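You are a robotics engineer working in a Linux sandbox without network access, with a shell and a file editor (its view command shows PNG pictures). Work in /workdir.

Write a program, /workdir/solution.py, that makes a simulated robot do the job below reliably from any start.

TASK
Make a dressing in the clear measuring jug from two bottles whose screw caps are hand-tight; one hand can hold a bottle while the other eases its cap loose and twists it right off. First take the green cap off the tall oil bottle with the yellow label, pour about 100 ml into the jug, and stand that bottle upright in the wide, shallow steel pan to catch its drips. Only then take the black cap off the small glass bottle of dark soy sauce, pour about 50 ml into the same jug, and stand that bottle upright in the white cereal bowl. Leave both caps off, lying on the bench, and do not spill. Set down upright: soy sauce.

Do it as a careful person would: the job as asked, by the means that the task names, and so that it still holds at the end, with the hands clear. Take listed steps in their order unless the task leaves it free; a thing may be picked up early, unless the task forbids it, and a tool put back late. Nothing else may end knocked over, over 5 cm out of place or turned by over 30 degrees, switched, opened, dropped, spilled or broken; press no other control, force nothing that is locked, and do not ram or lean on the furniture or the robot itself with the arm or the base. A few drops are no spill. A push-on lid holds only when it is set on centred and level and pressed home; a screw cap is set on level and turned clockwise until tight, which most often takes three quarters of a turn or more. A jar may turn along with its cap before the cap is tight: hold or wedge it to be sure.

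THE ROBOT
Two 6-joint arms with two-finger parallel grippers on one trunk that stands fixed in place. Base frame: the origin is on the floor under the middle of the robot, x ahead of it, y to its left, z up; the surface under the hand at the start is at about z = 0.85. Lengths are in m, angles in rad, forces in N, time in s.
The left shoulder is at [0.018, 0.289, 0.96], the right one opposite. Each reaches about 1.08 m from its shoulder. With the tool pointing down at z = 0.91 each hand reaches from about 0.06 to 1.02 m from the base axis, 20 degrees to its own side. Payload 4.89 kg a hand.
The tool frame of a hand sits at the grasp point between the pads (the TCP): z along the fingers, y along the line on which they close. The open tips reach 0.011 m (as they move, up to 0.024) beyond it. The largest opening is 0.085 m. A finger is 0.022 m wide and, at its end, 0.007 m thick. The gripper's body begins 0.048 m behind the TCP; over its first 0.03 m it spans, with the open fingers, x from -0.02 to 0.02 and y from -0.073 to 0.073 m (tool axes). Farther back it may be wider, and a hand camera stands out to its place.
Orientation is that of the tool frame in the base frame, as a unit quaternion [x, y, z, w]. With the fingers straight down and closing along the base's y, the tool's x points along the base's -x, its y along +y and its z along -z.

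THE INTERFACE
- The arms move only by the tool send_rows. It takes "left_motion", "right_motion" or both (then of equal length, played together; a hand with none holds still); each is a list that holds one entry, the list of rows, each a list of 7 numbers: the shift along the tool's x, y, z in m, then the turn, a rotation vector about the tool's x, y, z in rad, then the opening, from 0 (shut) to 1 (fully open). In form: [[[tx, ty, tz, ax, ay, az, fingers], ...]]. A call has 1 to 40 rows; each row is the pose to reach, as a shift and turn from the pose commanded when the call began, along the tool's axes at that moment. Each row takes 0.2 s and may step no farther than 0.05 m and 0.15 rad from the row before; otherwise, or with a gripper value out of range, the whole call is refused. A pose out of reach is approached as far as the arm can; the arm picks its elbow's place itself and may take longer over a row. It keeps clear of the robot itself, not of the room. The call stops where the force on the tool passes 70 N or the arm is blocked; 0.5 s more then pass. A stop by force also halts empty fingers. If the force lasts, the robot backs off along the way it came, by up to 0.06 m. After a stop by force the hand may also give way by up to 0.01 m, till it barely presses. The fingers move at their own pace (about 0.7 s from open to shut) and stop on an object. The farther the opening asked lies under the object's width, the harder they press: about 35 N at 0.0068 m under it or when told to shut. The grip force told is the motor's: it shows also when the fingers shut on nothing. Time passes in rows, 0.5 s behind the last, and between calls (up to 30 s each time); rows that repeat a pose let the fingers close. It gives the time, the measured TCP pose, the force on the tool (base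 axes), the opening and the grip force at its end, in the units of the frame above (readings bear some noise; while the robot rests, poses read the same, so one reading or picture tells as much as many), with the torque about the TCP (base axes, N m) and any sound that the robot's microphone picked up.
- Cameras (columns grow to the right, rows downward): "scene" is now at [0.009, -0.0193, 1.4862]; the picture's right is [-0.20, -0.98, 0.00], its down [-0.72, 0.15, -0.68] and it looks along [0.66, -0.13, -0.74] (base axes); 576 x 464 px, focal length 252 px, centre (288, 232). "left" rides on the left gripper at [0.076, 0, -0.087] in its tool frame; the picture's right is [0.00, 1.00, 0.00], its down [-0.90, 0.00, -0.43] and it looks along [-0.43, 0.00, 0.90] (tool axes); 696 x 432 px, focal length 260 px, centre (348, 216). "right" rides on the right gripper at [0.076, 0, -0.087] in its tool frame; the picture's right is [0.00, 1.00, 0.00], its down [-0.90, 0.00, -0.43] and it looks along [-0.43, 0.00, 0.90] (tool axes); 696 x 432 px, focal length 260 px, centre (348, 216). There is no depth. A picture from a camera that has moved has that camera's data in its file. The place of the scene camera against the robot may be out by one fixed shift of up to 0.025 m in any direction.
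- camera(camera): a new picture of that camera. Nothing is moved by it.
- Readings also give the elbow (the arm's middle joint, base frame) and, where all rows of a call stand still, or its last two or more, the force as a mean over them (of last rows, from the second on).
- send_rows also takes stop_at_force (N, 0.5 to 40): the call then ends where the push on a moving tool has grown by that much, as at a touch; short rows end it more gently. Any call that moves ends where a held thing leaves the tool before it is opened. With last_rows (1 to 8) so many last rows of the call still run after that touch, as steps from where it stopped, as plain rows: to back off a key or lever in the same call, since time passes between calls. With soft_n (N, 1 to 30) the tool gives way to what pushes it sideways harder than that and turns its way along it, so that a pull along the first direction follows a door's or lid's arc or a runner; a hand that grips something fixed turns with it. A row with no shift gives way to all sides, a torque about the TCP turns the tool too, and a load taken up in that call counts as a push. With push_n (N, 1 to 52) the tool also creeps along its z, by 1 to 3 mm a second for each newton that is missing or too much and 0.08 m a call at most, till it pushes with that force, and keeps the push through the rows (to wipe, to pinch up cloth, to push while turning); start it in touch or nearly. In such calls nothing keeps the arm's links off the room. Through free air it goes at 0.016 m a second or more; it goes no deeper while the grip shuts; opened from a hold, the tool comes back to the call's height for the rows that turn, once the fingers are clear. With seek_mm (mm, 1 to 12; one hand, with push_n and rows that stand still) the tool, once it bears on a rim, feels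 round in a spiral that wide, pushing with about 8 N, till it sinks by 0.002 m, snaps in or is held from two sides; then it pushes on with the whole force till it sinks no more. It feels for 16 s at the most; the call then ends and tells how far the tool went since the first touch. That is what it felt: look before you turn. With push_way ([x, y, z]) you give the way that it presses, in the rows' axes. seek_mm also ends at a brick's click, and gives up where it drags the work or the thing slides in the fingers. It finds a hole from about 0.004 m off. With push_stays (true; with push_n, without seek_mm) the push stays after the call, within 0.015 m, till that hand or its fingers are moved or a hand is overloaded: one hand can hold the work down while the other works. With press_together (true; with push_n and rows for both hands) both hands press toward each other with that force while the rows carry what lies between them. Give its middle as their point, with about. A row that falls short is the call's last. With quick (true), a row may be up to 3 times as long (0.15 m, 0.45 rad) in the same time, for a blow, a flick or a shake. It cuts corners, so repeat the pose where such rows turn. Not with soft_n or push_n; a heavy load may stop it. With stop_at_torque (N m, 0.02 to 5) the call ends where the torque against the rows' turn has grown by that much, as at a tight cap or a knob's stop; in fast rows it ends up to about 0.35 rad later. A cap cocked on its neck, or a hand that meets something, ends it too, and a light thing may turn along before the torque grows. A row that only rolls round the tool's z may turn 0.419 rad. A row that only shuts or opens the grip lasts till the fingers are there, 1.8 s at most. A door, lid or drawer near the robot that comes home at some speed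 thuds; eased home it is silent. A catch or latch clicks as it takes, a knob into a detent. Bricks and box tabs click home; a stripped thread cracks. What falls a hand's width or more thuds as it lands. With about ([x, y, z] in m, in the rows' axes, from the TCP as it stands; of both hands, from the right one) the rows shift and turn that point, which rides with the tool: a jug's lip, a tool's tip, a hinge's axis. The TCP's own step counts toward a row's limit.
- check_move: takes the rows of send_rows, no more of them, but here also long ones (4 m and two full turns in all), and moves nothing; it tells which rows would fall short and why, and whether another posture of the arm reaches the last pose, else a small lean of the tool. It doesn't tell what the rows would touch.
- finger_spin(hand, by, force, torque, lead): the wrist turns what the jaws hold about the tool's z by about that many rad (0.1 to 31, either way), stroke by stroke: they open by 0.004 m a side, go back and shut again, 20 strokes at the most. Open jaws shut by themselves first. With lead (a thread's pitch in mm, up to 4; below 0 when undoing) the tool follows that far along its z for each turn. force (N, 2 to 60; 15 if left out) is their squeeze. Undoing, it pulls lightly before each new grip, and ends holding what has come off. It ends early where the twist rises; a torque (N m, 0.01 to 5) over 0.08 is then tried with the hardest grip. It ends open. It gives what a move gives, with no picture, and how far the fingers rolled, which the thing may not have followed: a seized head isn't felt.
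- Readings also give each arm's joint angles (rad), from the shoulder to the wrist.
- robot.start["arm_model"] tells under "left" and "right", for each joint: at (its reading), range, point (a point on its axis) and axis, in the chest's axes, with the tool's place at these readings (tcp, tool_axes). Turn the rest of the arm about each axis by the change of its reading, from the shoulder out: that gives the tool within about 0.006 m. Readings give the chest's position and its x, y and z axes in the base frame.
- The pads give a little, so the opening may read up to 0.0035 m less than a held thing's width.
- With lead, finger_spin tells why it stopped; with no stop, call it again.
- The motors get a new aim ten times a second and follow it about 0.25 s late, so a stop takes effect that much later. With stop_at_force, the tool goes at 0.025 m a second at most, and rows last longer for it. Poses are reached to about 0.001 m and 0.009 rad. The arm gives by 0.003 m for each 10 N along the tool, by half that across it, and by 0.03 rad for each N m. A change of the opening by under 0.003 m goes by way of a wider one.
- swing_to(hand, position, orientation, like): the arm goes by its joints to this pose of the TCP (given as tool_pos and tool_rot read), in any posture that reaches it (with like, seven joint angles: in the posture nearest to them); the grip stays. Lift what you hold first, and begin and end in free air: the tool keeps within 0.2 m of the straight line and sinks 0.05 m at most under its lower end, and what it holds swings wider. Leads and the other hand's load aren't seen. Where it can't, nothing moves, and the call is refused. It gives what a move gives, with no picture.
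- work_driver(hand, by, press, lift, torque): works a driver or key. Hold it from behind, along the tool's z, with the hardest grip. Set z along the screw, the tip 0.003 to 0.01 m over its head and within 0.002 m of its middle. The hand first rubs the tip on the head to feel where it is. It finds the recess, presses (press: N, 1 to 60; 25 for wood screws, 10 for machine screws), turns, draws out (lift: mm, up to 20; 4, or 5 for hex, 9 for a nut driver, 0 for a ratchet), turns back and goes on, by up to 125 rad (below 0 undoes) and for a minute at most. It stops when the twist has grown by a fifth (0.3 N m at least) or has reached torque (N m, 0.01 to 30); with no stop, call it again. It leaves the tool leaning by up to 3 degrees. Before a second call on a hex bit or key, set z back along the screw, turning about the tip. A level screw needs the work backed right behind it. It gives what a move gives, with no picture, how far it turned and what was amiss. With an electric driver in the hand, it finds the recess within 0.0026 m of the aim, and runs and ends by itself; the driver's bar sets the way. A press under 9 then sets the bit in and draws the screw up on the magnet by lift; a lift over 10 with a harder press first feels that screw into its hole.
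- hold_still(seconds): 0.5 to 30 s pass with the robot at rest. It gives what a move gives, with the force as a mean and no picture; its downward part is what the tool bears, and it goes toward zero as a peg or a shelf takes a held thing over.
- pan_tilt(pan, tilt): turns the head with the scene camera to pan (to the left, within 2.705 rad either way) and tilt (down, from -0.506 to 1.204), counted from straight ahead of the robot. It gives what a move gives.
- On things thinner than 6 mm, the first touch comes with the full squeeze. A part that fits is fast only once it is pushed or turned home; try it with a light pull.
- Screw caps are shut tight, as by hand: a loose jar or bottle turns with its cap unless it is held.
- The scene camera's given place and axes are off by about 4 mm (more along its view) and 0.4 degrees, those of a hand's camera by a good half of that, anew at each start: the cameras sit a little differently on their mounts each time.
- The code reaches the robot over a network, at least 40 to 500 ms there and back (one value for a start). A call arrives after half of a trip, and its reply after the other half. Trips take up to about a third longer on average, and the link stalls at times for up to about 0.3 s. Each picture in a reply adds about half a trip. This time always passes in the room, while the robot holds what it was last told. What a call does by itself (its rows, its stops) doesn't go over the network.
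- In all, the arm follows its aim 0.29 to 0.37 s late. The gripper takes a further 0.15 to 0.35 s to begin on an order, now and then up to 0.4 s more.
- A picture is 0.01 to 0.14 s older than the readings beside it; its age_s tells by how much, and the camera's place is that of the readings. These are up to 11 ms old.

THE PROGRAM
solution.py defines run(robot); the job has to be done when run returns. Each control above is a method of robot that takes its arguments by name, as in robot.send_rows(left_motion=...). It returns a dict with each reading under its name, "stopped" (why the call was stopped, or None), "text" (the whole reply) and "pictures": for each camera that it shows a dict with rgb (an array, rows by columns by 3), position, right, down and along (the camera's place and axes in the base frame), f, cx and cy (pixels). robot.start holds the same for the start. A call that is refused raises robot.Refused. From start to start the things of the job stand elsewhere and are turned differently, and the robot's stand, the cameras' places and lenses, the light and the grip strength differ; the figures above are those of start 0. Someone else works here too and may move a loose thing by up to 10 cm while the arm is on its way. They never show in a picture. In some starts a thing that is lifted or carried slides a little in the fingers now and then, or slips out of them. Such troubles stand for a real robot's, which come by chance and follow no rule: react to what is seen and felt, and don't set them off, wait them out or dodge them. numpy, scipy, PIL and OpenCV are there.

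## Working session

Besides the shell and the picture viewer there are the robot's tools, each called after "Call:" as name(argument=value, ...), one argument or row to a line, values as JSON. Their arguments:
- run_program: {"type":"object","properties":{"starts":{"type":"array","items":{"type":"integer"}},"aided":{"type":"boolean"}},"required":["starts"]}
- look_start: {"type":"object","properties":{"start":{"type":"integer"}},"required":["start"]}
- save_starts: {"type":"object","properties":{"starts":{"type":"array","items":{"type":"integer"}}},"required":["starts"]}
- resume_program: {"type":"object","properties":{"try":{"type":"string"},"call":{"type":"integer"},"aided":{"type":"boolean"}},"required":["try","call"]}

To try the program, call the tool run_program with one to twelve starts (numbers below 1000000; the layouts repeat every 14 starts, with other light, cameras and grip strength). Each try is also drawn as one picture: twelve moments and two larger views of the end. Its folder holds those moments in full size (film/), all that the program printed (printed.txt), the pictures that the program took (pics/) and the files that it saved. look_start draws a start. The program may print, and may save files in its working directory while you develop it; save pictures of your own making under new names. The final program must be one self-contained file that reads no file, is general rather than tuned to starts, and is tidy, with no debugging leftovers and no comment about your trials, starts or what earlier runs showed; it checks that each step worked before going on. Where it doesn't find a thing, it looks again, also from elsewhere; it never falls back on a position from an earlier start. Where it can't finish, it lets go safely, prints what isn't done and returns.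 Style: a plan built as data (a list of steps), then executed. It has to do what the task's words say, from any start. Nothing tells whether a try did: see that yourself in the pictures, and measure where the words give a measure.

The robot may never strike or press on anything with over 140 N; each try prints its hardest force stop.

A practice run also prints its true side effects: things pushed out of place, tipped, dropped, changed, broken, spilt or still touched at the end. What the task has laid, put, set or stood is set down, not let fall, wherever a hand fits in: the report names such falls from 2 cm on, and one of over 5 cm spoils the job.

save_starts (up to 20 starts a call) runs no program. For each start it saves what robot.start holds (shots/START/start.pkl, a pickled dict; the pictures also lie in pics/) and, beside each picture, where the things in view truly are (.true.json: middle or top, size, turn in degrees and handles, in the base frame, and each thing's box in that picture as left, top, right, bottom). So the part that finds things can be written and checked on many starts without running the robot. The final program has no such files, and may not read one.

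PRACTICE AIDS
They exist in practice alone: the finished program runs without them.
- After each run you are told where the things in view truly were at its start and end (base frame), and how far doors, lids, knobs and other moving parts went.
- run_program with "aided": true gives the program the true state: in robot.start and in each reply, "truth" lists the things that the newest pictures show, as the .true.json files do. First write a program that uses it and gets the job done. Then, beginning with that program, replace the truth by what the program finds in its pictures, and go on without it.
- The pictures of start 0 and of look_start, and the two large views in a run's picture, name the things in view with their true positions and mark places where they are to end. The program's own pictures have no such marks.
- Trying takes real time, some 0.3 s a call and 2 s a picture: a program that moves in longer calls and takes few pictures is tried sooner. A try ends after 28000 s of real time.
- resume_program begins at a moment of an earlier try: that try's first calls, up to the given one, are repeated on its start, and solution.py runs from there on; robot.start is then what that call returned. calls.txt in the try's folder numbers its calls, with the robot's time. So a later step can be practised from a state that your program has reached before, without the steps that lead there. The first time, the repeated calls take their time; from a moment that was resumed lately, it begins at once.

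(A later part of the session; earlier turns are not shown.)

```bash
cd /workdir && cat src/c_vision.py src/d_clutter.py
```

```text
# ---------------------------------------------------------------- vision

# What a thing looks like: (cue, radius, height over its foot, weight). An "edge" is a level
# circle seen as an outline, any other cue a level disc of that colour.
LOOKS = {
    "oil": [("green", 0.016, 0.274, 0.35), ("edge", 0.018, 0.274, 0.15), ("edge", 0.018, 0.254, 0.1),
            ("amber", 0.028, 0.16, 0.25), ("edge", 0.041, 0.182, 0.15)],
    "soy": [("edge", 0.0135, 0.184, 0.42), ("edge", 0.0135, 0.164, 0.43), ("edge", 0.022, 0.085, 0.39),
            ("edge", 0.022, 0.05, 0.33), ("edge", 0.022, 0.012, 0.33), ("dark", 0.012, 0.166, 0.34),
            ("amber", 0.035, 0.17, -0.76), ("plain", 0.035, 0.17, -0.39)],
    "open oil": [("edge", 0.011, 0.273, 0.2), ("edge", 0.017, 0.253, 0.7), ("edge", 0.041, 0.16, 0.6),
                 ("edge", 0.041, 0.132, 0.2), ("edge", 0.041, 0.056, 0.4), ("black", 0.028, 0.16, 0.25),
                 ("black", 0.03, 0.1, 0.1), ("plain", 0.07, 0.12, -0.5)],
    "open soy": [("edge", 0.0075, 0.183, 0.25), ("edge", 0.0135, 0.168, 0.35), ("edge", 0.022, 0.085, 0.3),
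                 ("edge", 0.022, 0.012, 0.45), ("green", 0.04, 0.02, -0.5)],
    "oil cap": [("green", 0.016, 0.014, 0.9), ("edge", 0.018, 0.016, 0.3), ("green", 0.04, 0.014, -0.9)],
    "soy cap": [("dark", 0.012, 0.014, 0.8), ("edge", 0.014, 0.016, 0.4), ("dark", 0.035, 0.014, -1.0)],
    "jug": [("edge", 0.043, 0.0, 0.7), ("edge", 0.049, 0.016, 0.2), ("edge", 0.055, 0.1, 0.2),
            ("edge", 0.058, 0.145, 0.5), ("dark", 0.05, 0.14, -0.25)],
    "pan": [("edge", 0.094, 0.047, 0.74), ("edge", 0.07, 0.003, 0.41), ("dark", 0.085, 0.045, -1.2),
            ("black", 0.085, 0.045, -1.2), ("white", 0.06, 0.01, 0.2), ("white", 0.06, 0.03, -0.34)],
    "bowl": [("edge", 0.076, 0.066, 0.72), ("edge", 0.036, 0.01, 0.28), ("dark", 0.065, 0.06, -0.3),
             ("white", 0.065, 0.06, 0.3), ("white", 0.1, 0.06, -0.3)],
}

# Curves (x, y, z in mm; x points away from the holding hand) on the left half of a held bottle.
OUTLINES = {
    "oil": [[(-30, 32, 174), (-26, 34.5, 182), (-25, 33, 191), (-21.5, 28.8, 202), (-19, 22.8, 214), (-7, 19, 226),
             (6, 15, 238)]],
    "soy": [[(-13.5, 0, 164), (-12.5, 5, 164), (-9.5, 9.5, 164)], [(-13.5, 0, 168), (-12.5, 5, 168), (-9.5, 9.5, 168)],
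            [(-2, 11, 160), (-2, 11, 135), (-3, 19, 112), (-5, 22, 95)]],
}
EXPECTED, BENEFIT = 0.012, 0.1      # a match this near to where a thing was gets the benefit of the doubt


def ramp(values, low, high):
    return np.clip((values - low) / (high - low), 0, 1).astype(np.float32)


class View:
    """A picture with its camera, its colour cues and the pixels that the robot does not hide."""

    def __init__(self, picture, hidden_by=()):
        self.eye = np.array(picture["position"], float)
        self.axes = np.array([picture["right"], picture["down"], picture["along"]], float)
        self.focal = picture["f"]
        self.centre = np.array([picture["cx"], picture["cy"]]) - 0.5
        rgb = cv2.GaussianBlur(np.asarray(picture["rgb"], np.float32), (0, 0), 0.7)
        rows, cols = np.indices(rgb.shape[:2])
        u, v = abs(cols - self.centre[0]) / self.focal, (rows - self.centre[1]) / self.focal
        own_fingers = (v > 0.12) & (u > 0.3) & ((u < 0.68) | (v > 0.32)) | (v > 0.6)
        self.clear = (~own_fingers).astype(np.float32)
        for *point, radius in hidden_by:
            depth = self.axes[2] @ (point - self.eye)
            if depth > radius:
                size = self.focal * radius * np.linalg.norm(point - self.eye) / depth ** 2
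                cv2.circle(self.clear, tuple(map(int, self.project(point))), int(size), 0, -1)
        steel = np.median(rgb[~own_fingers], axis=0)
        self.rgb = rgb * (128 / steel).astype(np.float32)
        red, green, blue = self.rgb.transpose(2, 0, 1)
        top, low = self.rgb.max(axis=2), self.rgb.min(axis=2)
        self.cues = {
            "green": ramp((green - np.maximum(red, blue)) / (green + 15), 0.12, 0.3),
            "amber": ramp((red - blue) / (red + 15), 0.08, 0.22),
            "dark": 1 - ramp(top, 60, 95),
            "black": 1 - ramp(top / (cv2.medianBlur(top.clip(0, 255).astype(np.uint8), 121) + 1.0), 0.45, 0.75),
            "white": ramp(low, 135, 170),
            "plain": 1 - ramp((top - low) / (top + 15), 0.1, 0.2),
        }
        self.slope = np.hypot(cv2.Sobel(green, -1, 1, 0), cv2.Sobel(green, -1, 0, 1)) / 8
        self.grain = float(np.percentile(self.slope[~own_fingers], 35)) * 2 + 0.6

    def project(self, points):
        local = (np.asarray(points) - self.eye) @ self.axes.T
        return self.centre + self.focal * local[..., :2] / np.maximum(local[..., 2:], 1e-3)

    def level(self, image, xs, ys, z):
        """The image laid on the level plane at z; rows run along x and columns along y."""
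        plane = np.array([[0, xs[1] - xs[0], xs[0]], [ys[1] - ys[0], 0, ys[0]], [0, 0, z]])
        plane[:, 2] -= self.eye
        lens = np.array([[self.focal, 0, self.centre[0]], [0, self.focal, self.centre[1]], [0, 0, 1]])
        return cv2.warpPerspective(image, lens @ self.axes @ plane, (len(ys), len(xs)),
                                   flags=cv2.INTER_LINEAR | cv2.WARP_INVERSE_MAP)

    def edges(self, xs, ys, z):
        """The edge directions on a level plane."""
        pixel = np.linalg.norm([xs.mean(), ys.mean(), z] - self.eye) / self.focal
        return edge_field(self.level(self.rgb, xs, ys, z), 0.6, float(self.grain * (xs[1] - xs[0]) / pixel))


def edge_field(rgb, blur, grain):
    """Edges as (cos, sin) of twice their normal's angle from the rows' axis, fading out under the grain."""
    smooth = cv2.GaussianBlur(rgb, (0, 0), blur)
    gx, gy = (cv2.Sobel(smooth, -1, *order) / 8 for order in ((0, 1), (1, 0)))
    xx, yy, xy = (gx * gx).mean(axis=2), (gy * gy).mean(axis=2), (gx * gy).mean(axis=2)
    total = xx + yy + grain ** 2
    return (xx - yy) / total, 2 * xy / total


def match(views, looks, xs, ys, foot):
    """How well a thing that stands at each place of the grid explains the views."""
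    step = xs[1] - xs[0]
    score = np.zeros((len(xs), len(ys)), np.float32)
    for cue, radius, height, weight in looks:
        reach = int(radius / step) + 4
        dx, dy = np.mgrid[-reach:reach + 1, -reach:reach + 1] * step
        off, angle = np.hypot(dx, dy) - radius, 2 * np.arctan2(dy, dx)
        shape = np.exp(-0.5 * (off / max(0.6 * step, 0.0008)) ** 2) if cue == "edge" else ramp(-off, -step, step)
        shape = shape / shape.sum()
        kernels = [shape * np.cos(angle), shape * np.sin(angle)] if cue == "edge" else [shape]
        seen, found = 0, [0] * len(kernels)
        for view in views:
            clear = cv2.erode(view.level(view.clear, xs, ys, foot + height), np.ones((5, 5)))
            layers = view.edges(xs, ys, foot + height) if cue == "edge" else [
                view.level(view.cues[cue], xs, ys, foot + height)]
            seen = seen + clear
            found = [total + layer * clear for total, layer in zip(found, layers)]
        spread = lambda image, kernel: cv2.filter2D(image, -1, kernel, borderType=cv2.BORDER_CONSTANT)
        score += weight * sum(map(spread, found, kernels)) / (spread(seen, shape) + 0.12 * len(views))
    return score


def locate(views, name, near=None, within=0.14, foot=BENCH, avoid=()):
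    """The best place for a thing, and its score: over the whole bench or near a given place."""
    looks = LOOKS[name]
    border = max(radius for _, radius, _, _ in looks) + 0.01

    def best(box, step, favoured=None):
        xs, ys = (np.arange(low - border, high + border, step) for low, high in box)
        score = cv2.GaussianBlur(match(views, looks, xs, ys, foot), (0, 0), 0.001 / step)
        away = lambda place: np.hypot(xs[:, None] - place[0], ys - place[1])
        allowed = (abs(xs - np.mean(box[0])) <= np.ptp(box[0]) / 2)[:, None] & (
            abs(ys - np.mean(box[1])) <= np.ptp(box[1]) / 2)
        for place, radius in avoid:
            allowed &= away(place) > radius
        if favoured is not None:
            score += BENEFIT * (away(favoured) < EXPECTED)
        i, j = np.unravel_index(np.where(allowed, score, -9).argmax(), score.shape)
        return np.array([xs[i], ys[j]]), float(score[i, j])

    rough, _ = best(WORK_AREA if near is None else [(c - within, c + within) for c in near], 0.002, near)
    return best([(c - 0.005, c + 0.005) for c in rough], 0.0005 if border < 0.065 else 0.001)


def best_turn(views, place, outlines, span):
    """The turn about the vertical, within span, that lays level outlines (height, points) on edges."""
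    turns = np.radians(np.arange(0, span, 1.0))
    xs, ys = (np.arange(c - 0.12, c + 0.12, 0.001) for c in place)
    score = np.zeros(len(turns))
    for height, outline in outlines:
        points = np.exp(1j * turns)[:, None] * outline
        normal = 2 * np.angle(1j * np.gradient(points, axis=1))
        index = [(points.real + 0.12) / 0.001, (points.imag + 0.12) / 0.001]
        for view in views:
            clear = cv2.erode(view.level(view.clear, xs, ys, BENCH + height), np.ones((5, 5)))
            cos, sin = (ndimage.map_coordinates(layer * clear, index, order=1)
                        for layer in view.edges(xs, ys, BENCH + height))
            score += (cos * np.cos(normal) + sin * np.sin(normal)).mean(axis=1)
    return float(turns[ndimage.gaussian_filter1d(score, 2.5, mode="wrap").argmax()])


def flats_turn(views, place):
    """The direction in which a flat side of the rounded-square oil bottle faces."""
    a = np.linspace(0, 2 * np.pi, 120)
    square = np.exp(1j * a) / (abs(np.cos(a)) ** 3.5 + abs(np.sin(a)) ** 3.5) ** (1 / 3.5)
    return best_turn(views, place, [(0.182, 0.038 * square), (0.132, 0.0395 * square), (0.056, 0.0395 * square)], 90)


def handle_turn(views, place):
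    """The direction of the jug's handle, from its bar and the spout that lies opposite."""
    t = np.linspace(0, 1, 20)
    outlines = [(0.13, 0.094 + 0.016j * (t - 0.5))]
    for sign in (1, -1):
        outlines.append((0.135, 0.064 + 0.028 * t + 0.009j * sign))
        outlines.append((0.145, -0.072 + 0.022 * t + 1j * sign * (0.006 + 0.026 * t)))
    return best_turn(views, place, outlines, 360)


def sag(view, name, where):
    """How far under the pose where the holding hand's camera sees a bottle."""
    field = [cv2.GaussianBlur(layer, (0, 0), 1.0) for layer in edge_field(view.rgb, 0.7, 2.0)]
    shifts = np.array(list(itertools.product((-2, 0, 2, 5), np.arange(-3, 3.1, 0.5), np.arange(-50, 9))))
    found = seen = 0
    for corners, side in itertools.product(OUTLINES[name], (1, -1)):
        curve = ndimage.zoom(np.array(corners, float), (40 / len(corners), 1), order=1) * [1, side, 1]
        pixels = view.project(0.001 * (curve + shifts[:, None]) @ where[:3, :3].T + where[:3, 3])
        cols, rows = np.moveaxis(pixels.astype(np.float32), -1, 0)
        normal = 2 * np.arctan2(-np.gradient(rows, axis=1), np.gradient(cols, axis=1))
        cos, sin = (cv2.remap(layer, cols, rows, cv2.INTER_LINEAR) for layer in field)
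        inside = (rows > 2) & (rows < view.centre[1] + 0.3 * view.focal)
        found = found + ((cos * np.cos(normal) + sin * np.sin(normal)) * inside).sum(axis=1)
        seen = seen + inside.sum(axis=1)
    return -0.001 * shifts[(found / (seen + 5)).argmax(), 2]


def bare_steel(view):
    """The pixels that lie in wide, smooth, grey stretches: the bare bench."""
    smooth = (view.slope < 1.6 * view.grain) & (view.cues["dark"] < 0.9) & (view.cues["plain"] > 0.05)
    smooth = cv2.morphologyEx(smooth.astype(np.uint8), cv2.MORPH_CLOSE, np.ones((2, 2)))
    smooth = cv2.morphologyEx(smooth, cv2.MORPH_OPEN, np.ones((5, 5)))
    _, labels, stats, _ = cv2.connectedComponentsWithStats(smooth, connectivity=4)
    wide = stats[:, cv2.CC_STAT_AREA] > 4000
    wide[0] = False
    return cv2.dilate(wide[labels].astype(np.float32), np.ones((5, 5)))


def blob(radius):
    return np.hypot(*np.mgrid[-radius:radius + 1, -radius:radius + 1]) < radius + 0.5


class Clutter:
    """The other things on the bench: the space through which no view sees bare steel.

    The space round the things that are known by name, given as (place, radius), is left out.
    """

    STEP, BORDER = 0.01, 12

    def __init__(self, views, known):
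        self.xs, self.ys = np.arange(0.26, 1.1, self.STEP), np.arange(-0.7, 0.75, self.STEP)
        masks = [bare_steel(view) for view in views]
        unknown = np.all([np.hypot(self.xs[:, None] - x, self.ys - y) > radius for (x, y), radius in known], axis=0)
        layers, standing = [], True
        for height in np.arange(0.0, 0.32, self.STEP):
            flat = lambda view, image: view.level(image, self.xs, self.ys, BENCH + height)
            clear = np.array([flat(view, view.clear) > 0.99 for view in views])
            bare = np.array([flat(view, mask) > 0.5 for view, mask in zip(views, masks)])
            solid = (clear.sum(axis=0) >= 2) & ~(clear & bare).any(axis=0) & unknown
            layers.append(ndimage.binary_opening(solid, blob(1 if height < 0.075 else 3)) & standing)
            standing = ndimage.binary_dilation(layers[-1])
        free = np.pad(~np.array(layers), ((0, self.BORDER), (self.BORDER, 0), (0, 0)), constant_values=True)
        self.distance = (ndimage.distance_transform_edt(free) - 0.5) * self.STEP

    def gap(self, balls):
        """For each set of balls, its least distance to the clutter."""
        x, y, z = np.moveaxis((balls[..., :3] - [self.xs[0], self.ys[0], BENCH]) / self.STEP, -1, 0)
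        distance = ndimage.map_coordinates(self.distance, [z, x + self.BORDER, y], order=1, mode="nearest")
        return (distance - balls[..., 3]).min(axis=1)
```

```bash
cd /workdir && cat dev/debug.py dev/force.py dev/mock.py; cat /tmp/mf.py; ls runs | tail -30
```

```text
# ======== practice-only logging ========
import pickle as _pk, time as _time, builtins as _b
_LOG=open('log.txt','w'); _T={}; _S={'n':0,'clock':0,'views':[],'dose':[],'aided':False}
def _log(*a): _b.print('%6.1f #%d'%(_S['clock'],_S['n']),*a,file=_LOG,flush=True)
def print(*a): _b.print(*a); _log('PRINT',*a)
def _truth(things):
    for t in things or []:
        _S['aided']=True
        n=t['name']; c=np.array(t.get('centre',t.get('top',[0,0,0])),float); k=None
        if n=='sunflower oil bottle': k='oil'
        if n=='soy sauce bottle': k='soy'
        if n=='measuring jug': k='jug'; a=np.radians(t['yaw']); c[:2]-=0.0125*np.array([np.cos(a),np.sin(a)])
        if n=='shallow pan': k='pan'
        if n=='bowl': k='bowl'
        if n=='used noodle cup': k='cup'
        if n=='lid': k='oilcap' if max(t['size'][:2])>0.033 else 'soycap'
        if k:
            touched=_S.setdefault('touched',{}).get(k[:3],-1)
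            if k in _T and 'cap' not in k and touched<_T[k][3] and np.linalg.norm(_T[k][0]-c)>0.004: _log('   TRUTH MOVED',k,_T[k][0].round(3),_T[k][1],'seen',_T[k][3],'->',c.round(3),t.get('yaw'),t.get('tilt'))
            _T[k]=(c,t.get('yaw'),t.get('tilt'),_S['n'])
class _Spy:
    def __init__(s,r): s._r=r; s.start=r.start; s.Refused=r.Refused; _truth(r.start.get('truth')); s.last=dict(r.start)
    def __getattr__(s,name):
        f=getattr(s._r,name)
        def call(**kw):
            try: r=f(**kw)
            except Exception as e: _log('   REFUSED',name,e); raise
            _S['n']+=1; _S['clock']=r.get('clock',_S['clock']); s.last.update(r); rig=_S['job'].rig
            for h in('left','right'):
                if rig.held[h]: _S.setdefault('touched',{})[rig.held[h].name[:3]]=_S['n']
            if name=='camera':
                _truth(r.get('truth'))
                for h in('left','right'):
                    held=rig.held[h]; k=held and held.name.replace(' ','')
                    if k in _T and _T[k][3]==_S['n']:
                        P=rig.pose(h); v=((_T[k][0]-P[:3,3])@P[:3,:3])*1000; key=(h,k)
                        if _S.get('inhand',{}).get(key) is None or abs(_S['inhand'][key]-v).max()>1.9:
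                            _S.setdefault('inhand',{})[key]=v
                            _log('   inhand',h,k,v.round(0),'tilt',_T[k][2],'model %.0f'%np.degrees(np.arccos(min(1,(P@held.seat)[2,2]))),'gap',rig.gap(h),'z %.3f'%P[2,3])
            if name not in('camera','hold_still') and (r.get('stopped') or name=='finger_spin'):
                h=kw.get('hand') or ('left' if 'left_motion' in kw else 'right')
                _log('   stop',name,h,r[h+'_tool_pos'],r[h+'_force'],r[h+'_finger_gap'],str(r['stopped']).replace('the force on the tool changed by as much as was asked','TOUCH')[:130].split('; the commanded')[0],r.get('fingers rolled',''))
            for l in r.get('text','').split('\n'):
                if l and not l.startswith(('left','right','chest','head','clock','stopped','fingers rolled','strokes','hardest','stops so','taken')): _log('   text:',l[:150])
            return r
        return call
def _wrap(cls,name,after=None,before=None):
    f=getattr(cls,name) if cls else globals()[name]
    def g(*a,**k):
        if before: before(*a,**k)
        t=_time.process_time(); r=f(*a,**k); _S['cpu']=_time.process_time()-t
        if after:
            q=after(r,*a,**k)
            if q is not None: r=q
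        return r
    setattr(cls,name,g) if cls else globals().__setitem__(name,g)
    return g
def _loc(r,views,name,*a,**k):
    t=_T.get(name.replace('open ','').replace(' ',''))
    _log('   locate',name,len(views),r[0].round(3),'%.2f'%r[1],'err',None if t is None else ((r[0]-t[0][:2])*1000).round(1),'%.1fs'%_S['cpu'])
    _S['views'].append((name,[v._id for v in views],a,k,r,dict(_T)))
    if _TRUST and ' ' in name and t is not None and t[2] is not None and t[2]<8: return t[0][:2].copy(),0.9
_wrap(None,'locate',_loc)
_wrap(None,'flats_turn',lambda r,*a:_log('   flats %.0f'%np.degrees(r),'oil' in _T and _T['oil'][1] is not None and 'err %.0f'%((np.degrees(r)-_T['oil'][1]+45)%90-45)))
_wrap(None,'handle_turn',lambda r,*a:_log('   handle %.0f'%np.degrees(r),'jug' in _T and 'err %.0f'%((np.degrees(r)-_T['jug'][1]+180)%360-180)))
def _view(r,self,picture,hidden=(),*a,**k):
    self._id=_S['n']; _pk.dump((picture,hidden,dict(_T)),open('v%03d.pkl'%_S['n'],'wb'))
_wrap(View,'__init__',_view)
_wrap(Job,'__init__',lambda r,self,*a:_S.__setitem__('job',self))
_wrap(Scene,'hand_over',lambda r,s,b,*a,**k:_log('   spot',r[1][:3,3].round(3),'%.0f'%np.degrees(r[2]),'lean %.0f'%np.degrees(np.arccos(min(1,-r[0][2,2]))),'%.1fs'%_S['cpu']))
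_wrap(None,'sag',lambda r,*a:_log('   sag %.0f'%(1000*r)))
_wrap(Job,'set_down',lambda r,s,h:_log('   down',s.rig.held[h].name,s.rig.where(h)[:3,3].round(3),'slide %.0f'%(1000*s.rig.held[h].slide)))
_wrap(Scene,'dish_grip',lambda r,*a,**k:_log('   dish %.0f room %.3f'%(np.degrees(bearing(r[0][:3,2])),r[1])))
_wrap(Scene,'route',lambda r,s,h,a,b,**k:_log('   route',h,b[:3,3].round(3),len(r),'top %.2f'%max(c[2,3] for c in r),'room %.3f'%s.room(h,along([a]+r,.025,.12),**k).min(),'%.1fs'%_S['cpu']))
_wrap(Rig,'fingers',lambda r,s,h,g:_log('   fingers',h,round(g,3),r,s.state[h+'_gripper_force'],s.state[h+'_force']))
def _weigh(r,s,tilt,clock,seconds,weight):
    _S['dose'].append((s.newton_per_ml,tilt,clock,seconds,weight)); _log('   dose %.2f %.0fs %.2f -> %.1f'%(tilt,seconds,weight,s.amount()))
_wrap(Dose,'weigh',_weigh)
def _snap(rig,cam):
    """aided: an extra picture for the truth"""
    if _S['aided']: rig.robot.camera(camera=cam)
_wrap(Job,'hold',lambda r,s,h,*a:(_S.setdefault('inhand',{}).clear(),_snap(s.rig,h))[1])
_wrap(Job,'carry',lambda r,s,*a:_snap(s.rig,'right'))
for _n in('recover','set_aside','give_up','stand_from_above','search'): _wrap(Job,_n,before=lambda s,*a,_n=_n,**k:_log('  >',_n))
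_TRUST=False
_run=run
def run(robot):
    for i,st in enumerate(PLAN):
        PLAN[i]=Step(st.title,(lambda job,*a,st=st:(_log('STEP',st.title),st.action(job,*a))[1]),st.arguments,st.vital)
    try: _run(_Spy(robot))
    finally: _pk.dump((_S['views'],_S['dose']),open('dbg.pkl','wb')); _log('END')


# ======== practice-only: exercise the recovery code, with false beliefs in place of moved things ========
def _mislead(job,name):
    sc=job.scene; rng=_S['rng']; r=POSTS[name][0][0]
    for _ in range(300):
        p=sc.places[name]+rng.uniform(.04,.1)*heading(rng.uniform(0,7))[:2]
        if p[0]>.27 and all(np.linalg.norm(p-q)>r+POSTS[o][0][0]+.025 for o,q in sc.places.items() if o!=name) and sc.clutter.gap(np.array([[[*p,.88,r]]]))[0]>0:
            _log('  > mislead',name,sc.places[name].round(3),'->',p.round(3)); sc.places[name]=p; return
def _drop(job,b):
    job.take(b); job.travel('right',REST['right']); job.set_aside('left'); job.let_go('left')
def _regrip(job,b):
    job.take(b); job.regrip(b); job.secure(b,.025)
def _aim(job,b):
    job.take(b); f=job.scene.pouring; once=[]
    def g(*a):
        if not once: once.append(1); _mislead(job,'jug')
        return f(*a)
    job.scene.pouring=g
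    try: job.aim(b)
    finally: job.scene.pouring=f
    job.tip(0); job.tipped=None
_run2=run
def run(robot):
    rng=_S['rng']=np.random.default_rng(int(1e4*abs(robot.start['right_tool_pos'][0]))); P=list(PLAN); k=int(rng.integers(2)); _log('variant',k)
    M=lambda n:Step('mislead '+n,_mislead,(n,))
    A=[Step('regrip oil',_regrip,(OIL,)),Step('aim oil',_aim,(OIL,))] if k else [Step('drop oil',_drop,(OIL,)),M('oil')]
    B=[Step('drop soy',_drop,(SOY,)),M('soy')] if k else [Step('regrip soy',_regrip,(SOY,)),Step('aim soy',_aim,(SOY,))]
    PLAN[:]=[P[0],M('oil'),P[1],P[2],*A,M('pan'),P[4],M('soy'),P[5],P[6],*B,M('bowl'),P[8],P[9]]
    _run2(robot)
"""Kinematic mock of the robot, with truth in place of vision: tests the planning."""
import sys,time,os; sys.path.insert(0,'/workdir/dev')
from data import *
exec(source())
RealView=View; RealClutter=Clutter
def clutters():
    f='/workdir/dev/clutters.pkl'
    if os.path.exists(f) and os.path.getmtime(f)>os.path.getmtime('/workdir/src/d_clutter.py'): return pickle.load(open(f,'rb'))
    C={}
    for name,s,pics,T in surveys('0[01][019]_*'):
        C[s%14]=RealClutter([RealView(*p) for p in pics],[(T[n],POSTS[n][0][0]+(0.055 if n=='jug' else 0.03)) for n in('oil','soy','jug','pan','bowl')])
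    pickle.dump(C,open(f,'wb')); return C
CL=clutters()
B={'oil':OIL,'soy':SOY}
class Mock:
    class Refused(Exception): pass
    def __init__(s,T,rng):
        s.rng=rng; s.clock=0.; s.n=0; s.cpu=time.process_time()
        s.T={k:upright(T[k],np.radians(T.get(k+'_yaw',0))) for k in('oil','soy','jug','pan','bowl')}
        s.P={'left':pose((.45,.15,1.23),from_above(0)),'right':pose((.36,-.14,1.3),from_above(0))}
        s.w={'left':1,'right':1}; s.g={'left':.085,'right':.085}; s.held={'left':None,'right':None}; s.capped={'oil':True,'soy':True}
        s.out={'oil':0.,'soy':0.}; s.spill=0.; s.start=s.reply(); s.events=[]
    def reply(s,stopped=None,**k):
        t=time.process_time(); s.clock+=2*(t-s.cpu)+.1; s.n+=1
        r={'clock':s.clock,'stopped':stopped,'text':'',**k}
        for h in s.P:
            r[h+'_tool_pos']=s.P[h][:3,3].copy(); r[h+'_tool_rot']=Rotation.from_matrix(s.P[h][:3,:3]).as_quat(); r[h+'_finger_gap']=s.g[h]
            r[h+'_joint angles']=[0,0,0,0,0,s.w[h],0]; r[h+'_gripper_force']=35 if s.held[h] or s.g[h]<.002 else 0; r[h+'_force']=[0,0,0]
        s.cpu=time.process_time(); return r
    def floor(s,p):
        for d in FLOORS:
            r=np.linalg.norm(s.T[d][:2,3]-p[:2])
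            if r<.03: return BENCH+FLOORS[d]
        return BENCH
    def flow(s,dt):
        h=s.held['left']
        if not h: return
        b=B[h[0]]; T=s.T[h[0]]; tilt=np.degrees(np.arccos(min(1,T[2,2]))); on={'oil':77.7,'soy':88}[h[0]]
        head=max(b.ml_per_degree*(tilt-on)-s.out[h[0]],0); d=head-head/(1+.5*b.ease*np.sqrt(head)*dt)**2
        s.out[h[0]]+=d
        if np.linalg.norm((T@[0,0,b.mouth,1])[:2]-s.T['jug'][:2,3])>.045: s.spill+=d
    def wait(s,dt): s.clock+=dt; s.flow(dt)
    def send_rows(s,left_motion=None,right_motion=None,stop_at_force=None,**k):
        h='left' if left_motion else 'right'; rows=np.array((left_motion or right_motion)[0]); P0=s.P[h]; prev=np.zeros(7); stopped=None
        if len(rows)>40: raise s.Refused('rows')
        for r in rows:
            if np.linalg.norm(r[:3]-prev[:3])>.05 or (Rotation.from_rotvec(r[3:6])*Rotation.from_rotvec(prev[3:6]).inv()).magnitude()>.15: raise s.Refused('step')
            prev=r
        for r in rows:
            P=P0@pose(r[:3],Rotation.from_rotvec(r[3:6]).as_matrix())
            dt=max(.2,np.linalg.norm(P[:3,3]-s.P[h][:3,3])/.025) if stop_at_force else .2
            if not joint_gap(posture(h,P,wrist=s.w[h])[0])[0]>-.01: s.events.append('REACH %s %s'%(h,P[:3,3].round(3)))
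            if s.held[h]:
                n,seat=s.held[h]; T=P@seat
                if T[2,3]<s.floor(T[:3,3])-.0025 and T[2,2]>.9:
                    if not stop_at_force: s.events.append('RAM '+n)
                    stopped='the force on the tool changed by as much as was asked'; break
                s.T[n]=T
            s.P[h]=P; s.wait(dt); had=s.held[h]; s.hook(h)
            if had and not s.held[h]: stopped='the held thing left the tool'; break
        want=rows[-1][6]*.085
        if s.held[h] and want>s.g[h]:
            n=s.held[h][0]; s.held[h]=None; fall=s.T[n][2,3]-s.floor(s.T[n][:3,3])
            if not any(x and x[0]==n for x in s.held.values()):
                if fall>.01: s.events.append('FALL %s %.3f'%(n,fall))
                s.T[n]=upright(s.T[n][:2,3],bearing(s.T[n][:3,0]),s.floor(s.T[n][:3,3])-BENCH)
        if not s.held[h]:
            s.g[h]=want
            if want==0:
                s.wait(1)
                for n,T in s.T.items():
                    if n[:3] in B and np.linalg.norm(T[:2,3]-(s.P[h]@[0,0,.013*(h=='right'),1])[:2])<.012 and 'cap' not in n and (h=='left' or s.P[h][2,3]-T[2,3]<B[n[:3]].cap_top+.008) and not stopped:
                        b=B[n[:3]]; s.held[h]=(n,np.linalg.inv(s.P[h])@T)
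                        s.g[h]=b.width-.002 if h=='left' else b.cap_width if s.capped.get(n,True) else b.neck_width
        s.wait(.5); return s.reply(stopped)
    trouble=0
    def hook(s,h):
        if not s.trouble: return
        r=s.rng.uniform()/s.trouble; held=s.held[h]
        if held and s.T[held[0]][2,2]>.97 and s.T[held[0]][2,3]>BENCH+.008:
            n,seat=held; T=s.T[n]; high=T[2,3]-s.floor(T[:3,3])
            if 'cap' in n and r<.005:
                s.T[n]=upright(T[:2,3]+s.rng.normal(0,.02,2),0); s.held[h]=None; s.g[h]=0; s.events.append('capslip'); return
            if 'cap' not in n and r<.006:
                d=min(high,s.rng.choice([.005,.008,.013,.033]) if h=='left' else .006); s.held[h]=(n,seat@pose(-UP*d,np.eye(3))); s.T[n]=s.P[h]@s.held[h][1]; s.events.append('slide%s%.0f'%(n[0],d*1000))
        if .1<r<.1012 and s.n>20 and not (s.held['left'] and s.T[s.held['left'][0]][2,2]<.4):
            n=s.rng.choice(['oil','soy','jug','pan','bowl']); P={k:v[:2,3] for k,v in s.T.items()}
            if not any(x and x[0]==n for x in s.held.values()) and not any(np.linalg.norm(P[n]-P[k])<.04 for k in P if k!=n):
                q=displaced(P,s.C,s.rng,[n])[n]
                if not any(x and np.linalg.norm(q-P[x[0]])<.2 for x in s.held.values()): s.T[n][:2,3]=q; s.events.append('move%s@%d>%.0f,%.0f'%(n,s.clock,*(100*q)))
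    def finger_spin(s,**k):
        n=s.held['right'][0]; s.capped[n]=False; s.T[n+' cap']=shifted(s.T[n],UP*(B[n].cap_top-.015)); s.P['right']=shifted(s.P['right'],UP*.003)
        s.held['right']=(n+' cap',np.linalg.inv(s.P['right'])@s.T[n+' cap']); s.wait(24); return s.reply('it has come off its thread and is still held')
    def hold_still(s,seconds):
        s.wait(seconds/2); h=s.held['left']; w=0
        if h: w={'oil':8.72,'soy':1.82}[h[0]]-s.out[h[0]]*B[h[0]].density*9.81e-3
        s.wait(seconds/2); return s.reply(**{'left_mean force':[0,0,-w+s.rng.normal()*.17/np.sqrt(seconds)],'right_mean force':[0,0,0]})
    def camera(s,camera): return s.reply(pictures={camera:None})
    def swing_to(s,hand,position,orientation,like):
        s.P[hand]=pose(position,Rotation.from_quat(orientation).as_matrix()); s.w[hand]=-1; s.wait(6); return s.reply()
def displaced(T,C,rng,names):
    T=dict(T)
    for n in names:
        for _ in range(200):
            p=T[n]+rng.uniform(.04,.1)*heading(rng.uniform(0,7))[:2]; r=POSTS[n][0][0]+(.03 if n=='jug' else 0)
            if p[0]>.25 and all(np.linalg.norm(p-T[o])>r+POSTS[o][0][0]+.02+(.03 if o=='jug' else 0) for o in('oil','soy','jug','pan','bowl') if o!=n) and C.gap(np.array([[[*p,.88,r]]]))[0]>0.0: T[n]=p; break
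    return T
def trial(k,seed=0,moves=0,verbose=False,setup=None):
    global sag,View,Clutter,locate,flats_turn,handle_turn,print
    rng=np.random.default_rng([k,seed]); T=layout(k); names=list(rng.permutation(['oil','soy','jug','pan','bowl'])[:moves])
    T=displaced(T,CL[k],rng,names)
    if seed: T['oil_yaw']=rng.uniform(0,360); T['jug_yaw']=rng.uniform(0,360)
    M=Mock(T,rng); log=[]; globals()['M']=M
    M.C=CL[k]; M.trouble=float(os.environ.get('TROUBLE',0))
    View=lambda *a:None; Clutter=lambda *a:CL[k]
    def locate(views,name,near=None,within=.13,*a,**kw):
        M.clock+=.6 if near is not None else 3; p=M.T[name.replace('open ','')][:2,3]+rng.normal(0,.001,2)
        return p,(.7 if near is None or abs(p-near).max()<within else .1)
    sag=lambda v,n,where:(where[:3,3]-M.T[n][:3,3])@where[:3,2]+rng.normal(0,.001)
    flats_turn=lambda *a:bearing(M.T['oil'][:3,0])%(np.pi/2); handle_turn=lambda *a:bearing(M.T['jug'][:3,0])
    import builtins; print=lambda *a:(log.append(' '.join(map(str,a))),verbose and builtins.print('%.0f'%M.clock,*a))
    S.update(log=log,verbose=verbose,notes=[],minroom=1)
    t=time.process_time(); run(M); print=builtins.print
    ok=all(np.linalg.norm(M.T[b][:2,3]-M.T[d][:2,3])<.015 for b,d in(('oil','pan'),('soy','bowl'))) and not any(M.held.values())
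    print(k,seed,*names,'OK' if ok else 'FAIL','%.0fs cpu %.0f'%(M.clock,time.process_time()-t),'ml %.0f %.0f'%(M.out['oil'],M.out['soy']),'spill %.0f'%M.spill if M.spill>.5 else '','room %.3f'%S['minroom'],*(S['notes'] if not M.trouble else []),*M.events[:9],*[l.split(': ')[-1]+';' for l in log if 'poured' not in l and 'is made' not in l][:4],flush=True)
    return ok
S={}
def wrap(cls,name,after):
    f=getattr(cls,name)
    def g(*a,**k):
        t=time.process_time(); r=f(*a,**k); S['cpu']=time.process_time()-t; after(r,*a,**k); return r
    setattr(cls,name,g)
def _route(r,s,h,a,b,**k):
    room=s.room(h,along([a]+r,.02,.1),**k).min(); S['minroom']=min(S['minroom'],room if room<min(s.room(h,[a,b],**k))-.004 else 1)
    if S['verbose']: print('  route',h,b[:3,3].round(3),len(r),'top %.2f room %.3f %.1fs'%(max(c[2,3] for c in r),room,S['cpu']))
wrap(Scene,'route',_route)
wrap(Scene,'dish_grip',lambda r,s,l,d:S['notes'].append('%s%.0f/%.0f'%(d[0],np.degrees(bearing(r[0][:3,2])),1000*r[1])))
wrap(Scene,'hand_over',lambda r,s,b,*a,**k:S['notes'].append('%s>%.0f,%.0f/%.0f(L%.0f)%.0fs'%(b.name,*(100*r[1][:2,3]),np.degrees(r[2]),np.degrees(np.arccos(min(1,-r[0][2,2]))),S['cpu'])))
wrap(Job,'set_aside',lambda r,s,h:S['notes'].append('%s@%.0f,%.0f'%(s.rig.held[h].name.replace(' ',''),*(100*s.rig.where(h)[:2,3]))))
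wrap(Scene,'free_spot',lambda r,s,h,*a,**k:S['notes'].append('r%.0f'%(1000*s.room(h,[r],**dict(k,gap=k['gap']+.034,bench=.815))[0])))
if __name__=='__main__':
    a=sys.argv[1:]; ks=range(14) if a[0]=='all' else eval('['+a[0]+']')
    for seed in eval(a[1]) if len(a)>1 else [0]:
        for k in ks: trial(k,seed,int(a[2]) if len(a)>2 else 0,len(a)>3)
import sys; sys.argv=['x']; __name__='m'
exec(open('/workdir/dev/mock.py').read())
_S={}; _log=lambda *a:None; P0=list(PLAN)
exec(open('/workdir/dev/force.py').read().replace("int(1e4*abs(robot.start['right_tool_pos'][0]))","SEED"))
import os
for k in eval(os.environ['K']):
    SEED=k; PLAN[:]=P0; trial(k)
012_start20
012_start21
012_start22
012_start23
012_start24
012_start25
013_start26
013_start27
013_start28
013_start29
013_start30
013_start31
013_start32
013_start33
013_start34
013_start35
013_start36
013_start38
014_start42
014_start43
014_start45
014_start46
014_start47
014_start48
014_start49
014_start50
014_start51
014_start52
014_start53
014_start54
```

```bash
cd /workdir/runs && for s in 47 51; do echo "=== $s"; grep -v "route\|locate\|fingers" 014_start$s/log.txt | cut -c1-170 | tail -70; done
```

```text
=== 47
   0.0 #0 STEP find the things
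  22.5 #12    handle 178 err 1
  42.2 #13 STEP mislead oil
  42.2 #13   > mislead oil [0.479 0.111] -> [0.558 0.057]
  42.2 #13 STEP take the green cap off the oil bottle
  68.8 #23    flats 78 err -2
  68.8 #23    spot [0.57  0.02  0.862] -10 lean 0 0.9s
  81.5 #28    inhand right oil [ -1.  -1. 131.] tilt 0 model 0 gap 0.0358 z 1.118
  89.9 #32    stop send_rows right [0.5702, 0.0208, 1.1185] [1.1, -0.1, -8.8] 0.0358 stopped in row 8 (right hand): TOUCH 
  89.9 #32    down oil [0.572 0.022 0.85 ] slide 0
 102.6 #37    inhand left oil [20.  0. -0.] tilt 1 model 0 gap 0.0754 z 0.967
 102.6 #37    inhand right oil [ -1.  -0. 132.] tilt 1 model 0 gap 0.0358 z 1.119
 116.4 #43    inhand left oil [20.  0. -0.] tilt 0 model 0 gap 0.0754 z 0.967
 116.4 #43    inhand right oil [ -0.   0. 143.] tilt 0 model 0 gap 0.0365 z 1.130
 140.9 #44    stop finger_spin right [0.5723, 0.0226, 1.1388] [0.4, 0.0, 0.9] 0.0362 it has come off its thread and is still held -6.458
 140.9 #45    inhand left oil [20. -0. -0.] tilt 0 model 1 gap 0.0754 z 0.967
 140.9 #45    inhand right oilcap [-0.  1. 12.] tilt 0 model 0 gap 0.0362 z 1.139
 143.7 #46 STEP lay the green cap on the bench
 143.7 #46   > set_aside
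 169.2 #50    stop send_rows right [0.5007, -0.45, 0.8732] [0.6, -0.6, 1.0] 0.0362 stopped in row 17 (right hand): TOUCH 
 169.2 #50    down oil cap [ 0.501 -0.45   0.85 ] slide 1
 184.3 #55 STEP drop oil
 188.1 #56   > set_aside
 197.3 #59    stop send_rows left [0.5736, 0.0246, 0.9668] [-0.2, 0.7, -7.0] 0.0754 stopped in row 17 (left hand): TOUCH 
 197.3 #59    down oil [0.575 0.024 0.85 ] slide 0
 201.5 #61 STEP mislead oil
 201.5 #61   > mislead oil [0.575 0.024] -> [0.527 0.011]
 201.5 #61 STEP mislead pan
 201.5 #61   > mislead pan [0.714 0.186] -> [0.616 0.193]
 201.5 #61 STEP stand the oil bottle in the pan
 247.9 #78    flats 81 err 0
 247.9 #78    spot [0.574 0.024 0.85 ] -9 lean 0 1.2s
 261.5 #83    inhand right oil [ -2.  -0. 141.] tilt 0 model 0 gap 0.0305 z 1.128
 280.4 #89 PRINT stand the oil bottle in the pan: the left hand missed the oil bottle
 280.4 #89   > recover
 286.4 #92 STEP stand the oil bottle in the pan
 319.9 #105    flats 85 err 2
 319.9 #105    spot [0.573 0.027 0.85 ] -5 lean 0 0.8s
 333.0 #110    inhand right oil [ -3.  -1. 140.] tilt 1 model 0 gap 0.0292 z 1.127
 346.1 #114    text: heard: crack
 350.4 #116 PRINT stand the oil bottle in the pan: the left hand missed the oil bottle
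 350.4 #116   > recover
 356.4 #119 STEP stand the oil bottle in the pan
 394.5 #133    flats 83 err -2
 394.5 #133    spot [0.576 0.026 0.85 ] -7 lean 0 0.8s
 408.2 #138    inhand right oil [ -2.   1. 140.] tilt 0 model 0 gap 0.0281 z 1.127
 425.9 #144 PRINT stand the oil bottle in the pan: the left hand missed the oil bottle
 425.9 #144   > recover
 433.0 #147 STEP stand the oil bottle in the pan
 466.6 #160    flats 80 err -6
 466.6 #160    spot [0.578 0.025 0.85 ] -10 lean 0 0.8s
 479.2 #165    inhand right oil [ -1.   0. 140.] tilt 0 model 0 gap 0.0283 z 1.127
 492.5 #170    inhand left oil [17.  0. -1.] tilt 0 model 0 gap 0.0751 z 0.970
 492.5 #170    inhand right oil [ -0.   1. 140.] tilt 0 model 0 gap 0.0283 z 1.127
 502.2 #173    dish 15 room 0.055
 502.2 #174    sag -1
 504.7 #175   > set_aside
 522.4 #179 PRINT stand the oil bottle in the pan: nothing was felt under the oil
 522.4 #179   > recover
 524.3 #180   > give_up
 525.9 #181   > set_aside
 542.2 #184    text: the left forearm leant on something, up to 56 N
 543.8 #185    stop send_rows left [0.4529, -0.0268, 0.9864] [0.0, 0.3, -9.2] 0.0702 stopped in row 4 (left hand): the arm was blocked (forearm on something outside) 
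 543.8 #185    text: the left forearm leant on something, up to 162 N
 543.8 #185    down oil [ 0.455 -0.027  0.85 ] slide 17
 545.5 #186    text: the left forearm leant on something, up to 57 N
 548.1 #187    text: the left forearm leant on something, up to 39 N
 548.1 #187    text: heard: thud
 553.5 #188 PRINT not done: stand the oil bottle in the pan; mislead soy; take the black cap off the soy sauce bottle; lay the black cap on the bench; regrip soy; aim soy
 553.5 #188 END
=== 51
 182.6 #75   > mislead jug [ 0.526 -0.35 ] -> [ 0.479 -0.347]
 191.7 #79    handle 212 err 142
 191.7 #80    sag 1
 191.7 #81    sag 1
 201.1 #85    sag -1
 217.3 #91 STEP mislead pan
 217.3 #91   > mislead pan [0.787 0.146] -> [0.735 0.125]
 217.3 #91 STEP stand the oil bottle in the pan
 220.2 #92    dish 12 room 0.053
 220.2 #93    inhand left oil [15. -1.  1.] tilt 0 model 0 gap 0.0749 z 1.009
 220.2 #93    sag 2
 222.4 #95    sag 2
 222.4 #95    dish 12 room 0.053
 231.8 #98    inhand left oil [8. 0. 1.] tilt 0 model 0 gap 0.0749 z 1.050
 239.2 #101    dish 6 room 0.051
 239.2 #102    sag 11
 240.8 #104    sag 11
 240.8 #104    dish 3 room 0.053
 247.2 #107    inhand left oil [2. 0. 0.] tilt 1 model 0 gap 0.0749 z 1.064
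 247.2 #108    sag 16
 252.4 #109    dish 3 room 0.063
 252.4 #110    sag 15
 252.4 #111    sag 15
 252.4 #111    dish 3 room 0.063
 258.4 #115    sag 16
 270.5 #118    stop send_rows left [0.7949, 0.1424, 0.9881] [-0.3, -0.3, -7.0] 0.0749 stopped in row 2 (left hand): TOUCH 
 270.5 #118    down oil [0.795 0.143 0.854] slide 16
 284.2 #125 STEP mislead soy
 284.2 #125   > mislead soy [0.388 0.234] -> [0.361 0.187]
 284.2 #125 STEP take the black cap off the soy sauce bottle
 305.6 #135    spot [0.51  0.23  0.862] 10 lean 0 1.6s
 315.5 #140    inhand right soy [-0.  0. 86.] tilt 0 model 0 gap 0.027 z 1.028
 321.9 #144    stop send_rows right [0.5103, 0.2303, 1.0271] [-0.4, 0.0, -1.7] 0.027 stopped in row 8 (right hand): TOUCH 
 321.9 #144    down soy [0.51  0.231 0.85 ] slide -0
 333.2 #149    inhand left soy [ 7. -0. -0.] tilt 0 model 0 gap 0.0447 z 0.935
 333.2 #149    inhand right soy [-1.  0. 85.] tilt 0 model 0 gap 0.027 z 1.027
 342.9 #155    inhand left soy [ 7. -0. -0.] tilt 0 model 0 gap 0.0447 z 0.935
 342.9 #155    inhand right soy [-1.  0. 99.] tilt 0 model 0 gap 0.0275 z 1.041
 366.4 #156    stop finger_spin right [0.5101, 0.2309, 1.0494] [-0.3, 0.2, 0.5] 0.0275 it has come off its thread and is still held -6.458
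 366.4 #157    inhand left soy [ 7. -0. -0.] tilt 0 model 0 gap 0.0447 z 0.935
 366.4 #157    inhand right soycap [-0. -0. 13.] tilt 0 model 0 gap 0.0275 z 1.049
 368.4 #158 STEP lay the black cap on the bench
 368.4 #158   > set_aside
 377.3 #160    stop send_rows right [0.6254, 0.1508, 0.8739] [-0.1, -0.3, 1.2] 0.0271 stopped in row 17 (right hand): TOUCH 
 377.3 #160    down soy cap [0.625 0.151 0.85 ] slide 2
 390.8 #167 STEP drop soy
 395.4 #168   > set_aside
 401.6 #171    stop send_rows left [0.5252, 0.2247, 0.9654] [0.1, 0.3, 0.4] 0.0389 stopped in row 2 (left hand): TOUCH 
 403.1 #172 PRINT drop soy: the soy met something on its way down
 403.1 #172   > recover
 404.7 #173 STEP drop soy
 406.0 #174   > set_aside
 411.6 #176    stop send_rows left [0.4739, 0.1244, 0.9657] [0.1, -0.8, 0.2] 0.0389 stopped in row 2 (left hand): TOUCH 
 413.1 #177 PRINT drop soy: the soy met something on its way down
 413.1 #177   > recover
 414.7 #178 STEP drop soy
 415.9 #179   > set_aside
 421.8 #181    stop send_rows left [0.4259, 0.025, 0.9655] [-0.4, -0.1, 0.2] 0.0389 stopped in row 3 (left hand): TOUCH 
 423.2 #182 PRINT drop soy: the soy met something on its way down
 423.2 #182   > recover
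 424.8 #183 STEP drop soy
 426.1 #184   > set_aside
 432.3 #186    stop send_rows left [0.5253, 0.0746, 0.9657] [0.3, -1.1, 0.4] 0.0389 stopped in row 2 (left hand): TOUCH 
 433.8 #187 PRINT drop soy: the soy met something on its way down
 433.8 #187   > recover
 435.4 #188   > give_up
 436.6 #189   > set_aside
 442.6 #191    stop send_rows left [0.5749, -0.0256, 0.9656] [0.3, 0.0, 1.1] 0.0389 stopped in row 2 (left hand): TOUCH 
 444.1 #192 PRINT not done: drop soy; mislead soy; mislead bowl; stand the soy sauce bottle in the bowl; take the hands away
 444.1 #192 END
```

```bash
cd /workdir/runs && for s in 53; do echo "=== $s"; grep -v "route\|fingers" 014_start$s/log.txt | cut -c1-190 | tail -70; done; grep -h "handle" 01[34]_*/log.txt | awk '{print $NF}' | tr '\n' ' '
```

```text
=== 53
 289.0 #119    locate pan 1 [0.81  0.111] 0.54 err [ -7.6 -10.2] 0.5s
 292.1 #121    locate pan 2 [0.814 0.118] 0.49 err [-3.6 -3.2] 0.6s
 296.2 #122    dish 15 room 0.052
 296.2 #123    sag 4
 298.3 #125    sag 4
 298.3 #125    dish 15 room 0.057
 305.4 #128    locate pan 1 [0.808 0.123] 0.53 err [-9.6  1.8] 0.6s
 305.4 #129    sag 4
 318.5 #132    stop send_rows left [0.8095, 0.1244, 0.9784] [0.0, -0.2, -7.6] 0.0753 stopped in row 2 (left hand): TOUCH 
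 318.5 #132    down oil [0.809 0.124 0.854] slide 7
 320.1 #134    locate pan 1 [0.809 0.12 ] 0.62 err [-8.6 -1.2] 0.7s
 332.2 #139    locate open oil 1 [0.808 0.125] 0.45 err [-3.2  1.2] 0.7s
 332.2 #139 STEP mislead soy
 332.2 #139   > mislead soy [0.477 0.235] -> [0.411 0.252]
 332.2 #139 STEP take the black cap off the soy sauce bottle
 338.4 #142    locate soy 1 [0.482 0.233] 0.65 err [2.1 0.7] 0.7s
 343.7 #144    locate soy 2 [0.483 0.233] 0.58 err [2.6 0.7] 0.8s
 348.8 #146    locate soy 1 [0.481 0.231] 0.52 err [ 1.1 -0.8] 0.4s
 357.7 #149    locate soy 1 [0.479 0.234] 0.61 err [-0.9  1.7] 0.4s
 357.7 #149    spot [0.48  0.232 0.85 ] 10 lean 0 1.1s
 362.3 #151    locate soy 1 [0.478 0.232] 0.58 err [-1.9  0.5] 0.4s
 368.1 #154    inhand right soy [ 0. -1. 86.] tilt 0 model 0 gap 0.0273 z 1.028
 381.3 #159    inhand left soy [ 8. -0. -1.] tilt 0 model 0 gap 0.0453 z 0.934
 381.3 #159    inhand right soy [ 0. -1. 86.] tilt 0 model 0 gap 0.0273 z 1.028
 392.4 #165    inhand left soy [ 8. -0. -1.] tilt 0 model 0 gap 0.0453 z 0.934
 392.4 #165    inhand right soy [-1. -0. 99.] tilt 0 model 0 gap 0.0275 z 1.041
 416.2 #166    stop finger_spin right [0.4801, 0.232, 1.0501] [-0.6, -0.5, 0.7] 0.0275 it has come off its thread and is still held -6.458
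 416.2 #167    inhand left soy [ 8. -0. -1.] tilt 0 model 0 gap 0.0453 z 0.934
 416.2 #167    inhand right soycap [ 1.  0. 14.] tilt 0 model 0 gap 0.0275 z 1.050
 418.6 #168 STEP lay the black cap on the bench
 418.6 #168   > set_aside
 427.6 #170    stop send_rows right [0.5765, 0.1255, 0.8739] [0.3, 0.0, 0.0] 0.0275 stopped in row 16 (right hand): TOUCH 
 427.6 #170    down soy cap [0.577 0.126 0.85 ] slide 2
 441.3 #175    locate soy cap 1 [0.578 0.129] 0.76 err [-0.  3.] 0.2s
 441.3 #175 STEP drop soy
 446.7 #176   > set_aside
 455.5 #179    stop send_rows left [0.4747, 0.1998, 0.9338] [-0.3, -0.7, -0.3] 0.0453 stopped in row 17 (left hand): TOUCH 
 455.5 #179    down soy [0.475 0.201 0.85 ] slide -0
 459.6 #181 STEP mislead soy
 459.6 #181   > mislead soy [0.475 0.201] -> [0.523 0.207]
 459.6 #181 STEP mislead bowl
 459.6 #181   > mislead bowl [ 0.656 -0.196] -> [ 0.627 -0.161]
 459.6 #181 STEP stand the soy sauce bottle in the bowl
 468.8 #184    locate open soy 1 [0.474 0.2  ] 0.51 err [-0.5  0.7] 0.4s
 471.8 #186    locate open soy 2 [0.473 0.199] 0.47 err [-1.5  0.2] 0.5s
 476.5 #188    locate bowl 1 [ 0.659 -0.197] 0.61 err [-2.8  0.9] 0.5s
 479.5 #190    locate bowl 2 [ 0.659 -0.197] 0.69 err [-2.8  0.9] 0.5s
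 484.1 #192    locate open soy 1 [0.473 0.202] 0.90 err [-1.5  3.2] 0.5s
 492.3 #195    locate open soy 1 [0.474 0.199] 0.44 err [-0.5  0.2] 0.3s
 501.5 #198    locate open soy 1 [0.472 0.202] 0.48 err [-2.5  2.7] 0.6s
 501.5 #198    spot [0.48  0.05  0.862] -20 lean 0 2.1s
 506.7 #200    locate open soy 1 [0.472 0.201] 0.51 err [-3.   1.9] 0.5s
 512.7 #203    inhand right soy [-1. -0. 95.] tilt 0 model 0 gap 0.0216 z 1.037
 520.5 #207    stop send_rows right [0.4809, 0.0503, 1.0369] [-0.3, 0.9, -1.4] 0.0216 stopped in row 9 (right hand): TOUCH 
 520.5 #207    down soy [0.48 0.05 0.85] slide 0
 532.5 #212    inhand left soy [8. 0. 1.] tilt 0 model 0 gap 0.0446 z 0.934
 532.5 #212    inhand right soy [-1. -1. 95.] tilt 0 model 0 gap 0.0216 z 1.037
 540.8 #215    dish -45 room 0.058
 540.8 #216    sag -2
 544.5 #218    sag -2
 544.5 #218    dish -45 room 0.058
 553.5 #221    locate bowl 1 [ 0.66  -0.199] 0.56 err [-1.8 -1.1] 0.8s
 553.5 #222    sag -3
 569.0 #225    stop send_rows left [0.6588, -0.199, 0.9424] [0.6, 0.1, 0.8] 0.0441 stopped in row 12 (left hand): TOUCH 
 569.0 #225    down soy [ 0.659 -0.199  0.858] slide 0
 570.6 #227    locate bowl 1 [ 0.66  -0.198] 0.45 err [-1.8 -0.1] 0.5s
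 584.6 #232    locate open soy 1 [ 0.658 -0.2  ] 0.90 err [-1.2  0.3] 0.7s
 584.6 #232 STEP take the hands away
 591.0 #234 PRINT the dressing is made
 591.0 #234 END
0 1 2 0 -108 1 0 0 0 0 115 -1 1 0 0 -1 0 0 -1 0 0 0 1 2 -1 0 -1 0 0 0 0 0 0 0 1 0 -1 1 -1 0 -2 151 -2 1 99 -1 0 1 1 -1 -1 -105 0 0 0 0 2 1 142 1 1 172 -2 -1 135 0 5 0 0 -3 
```

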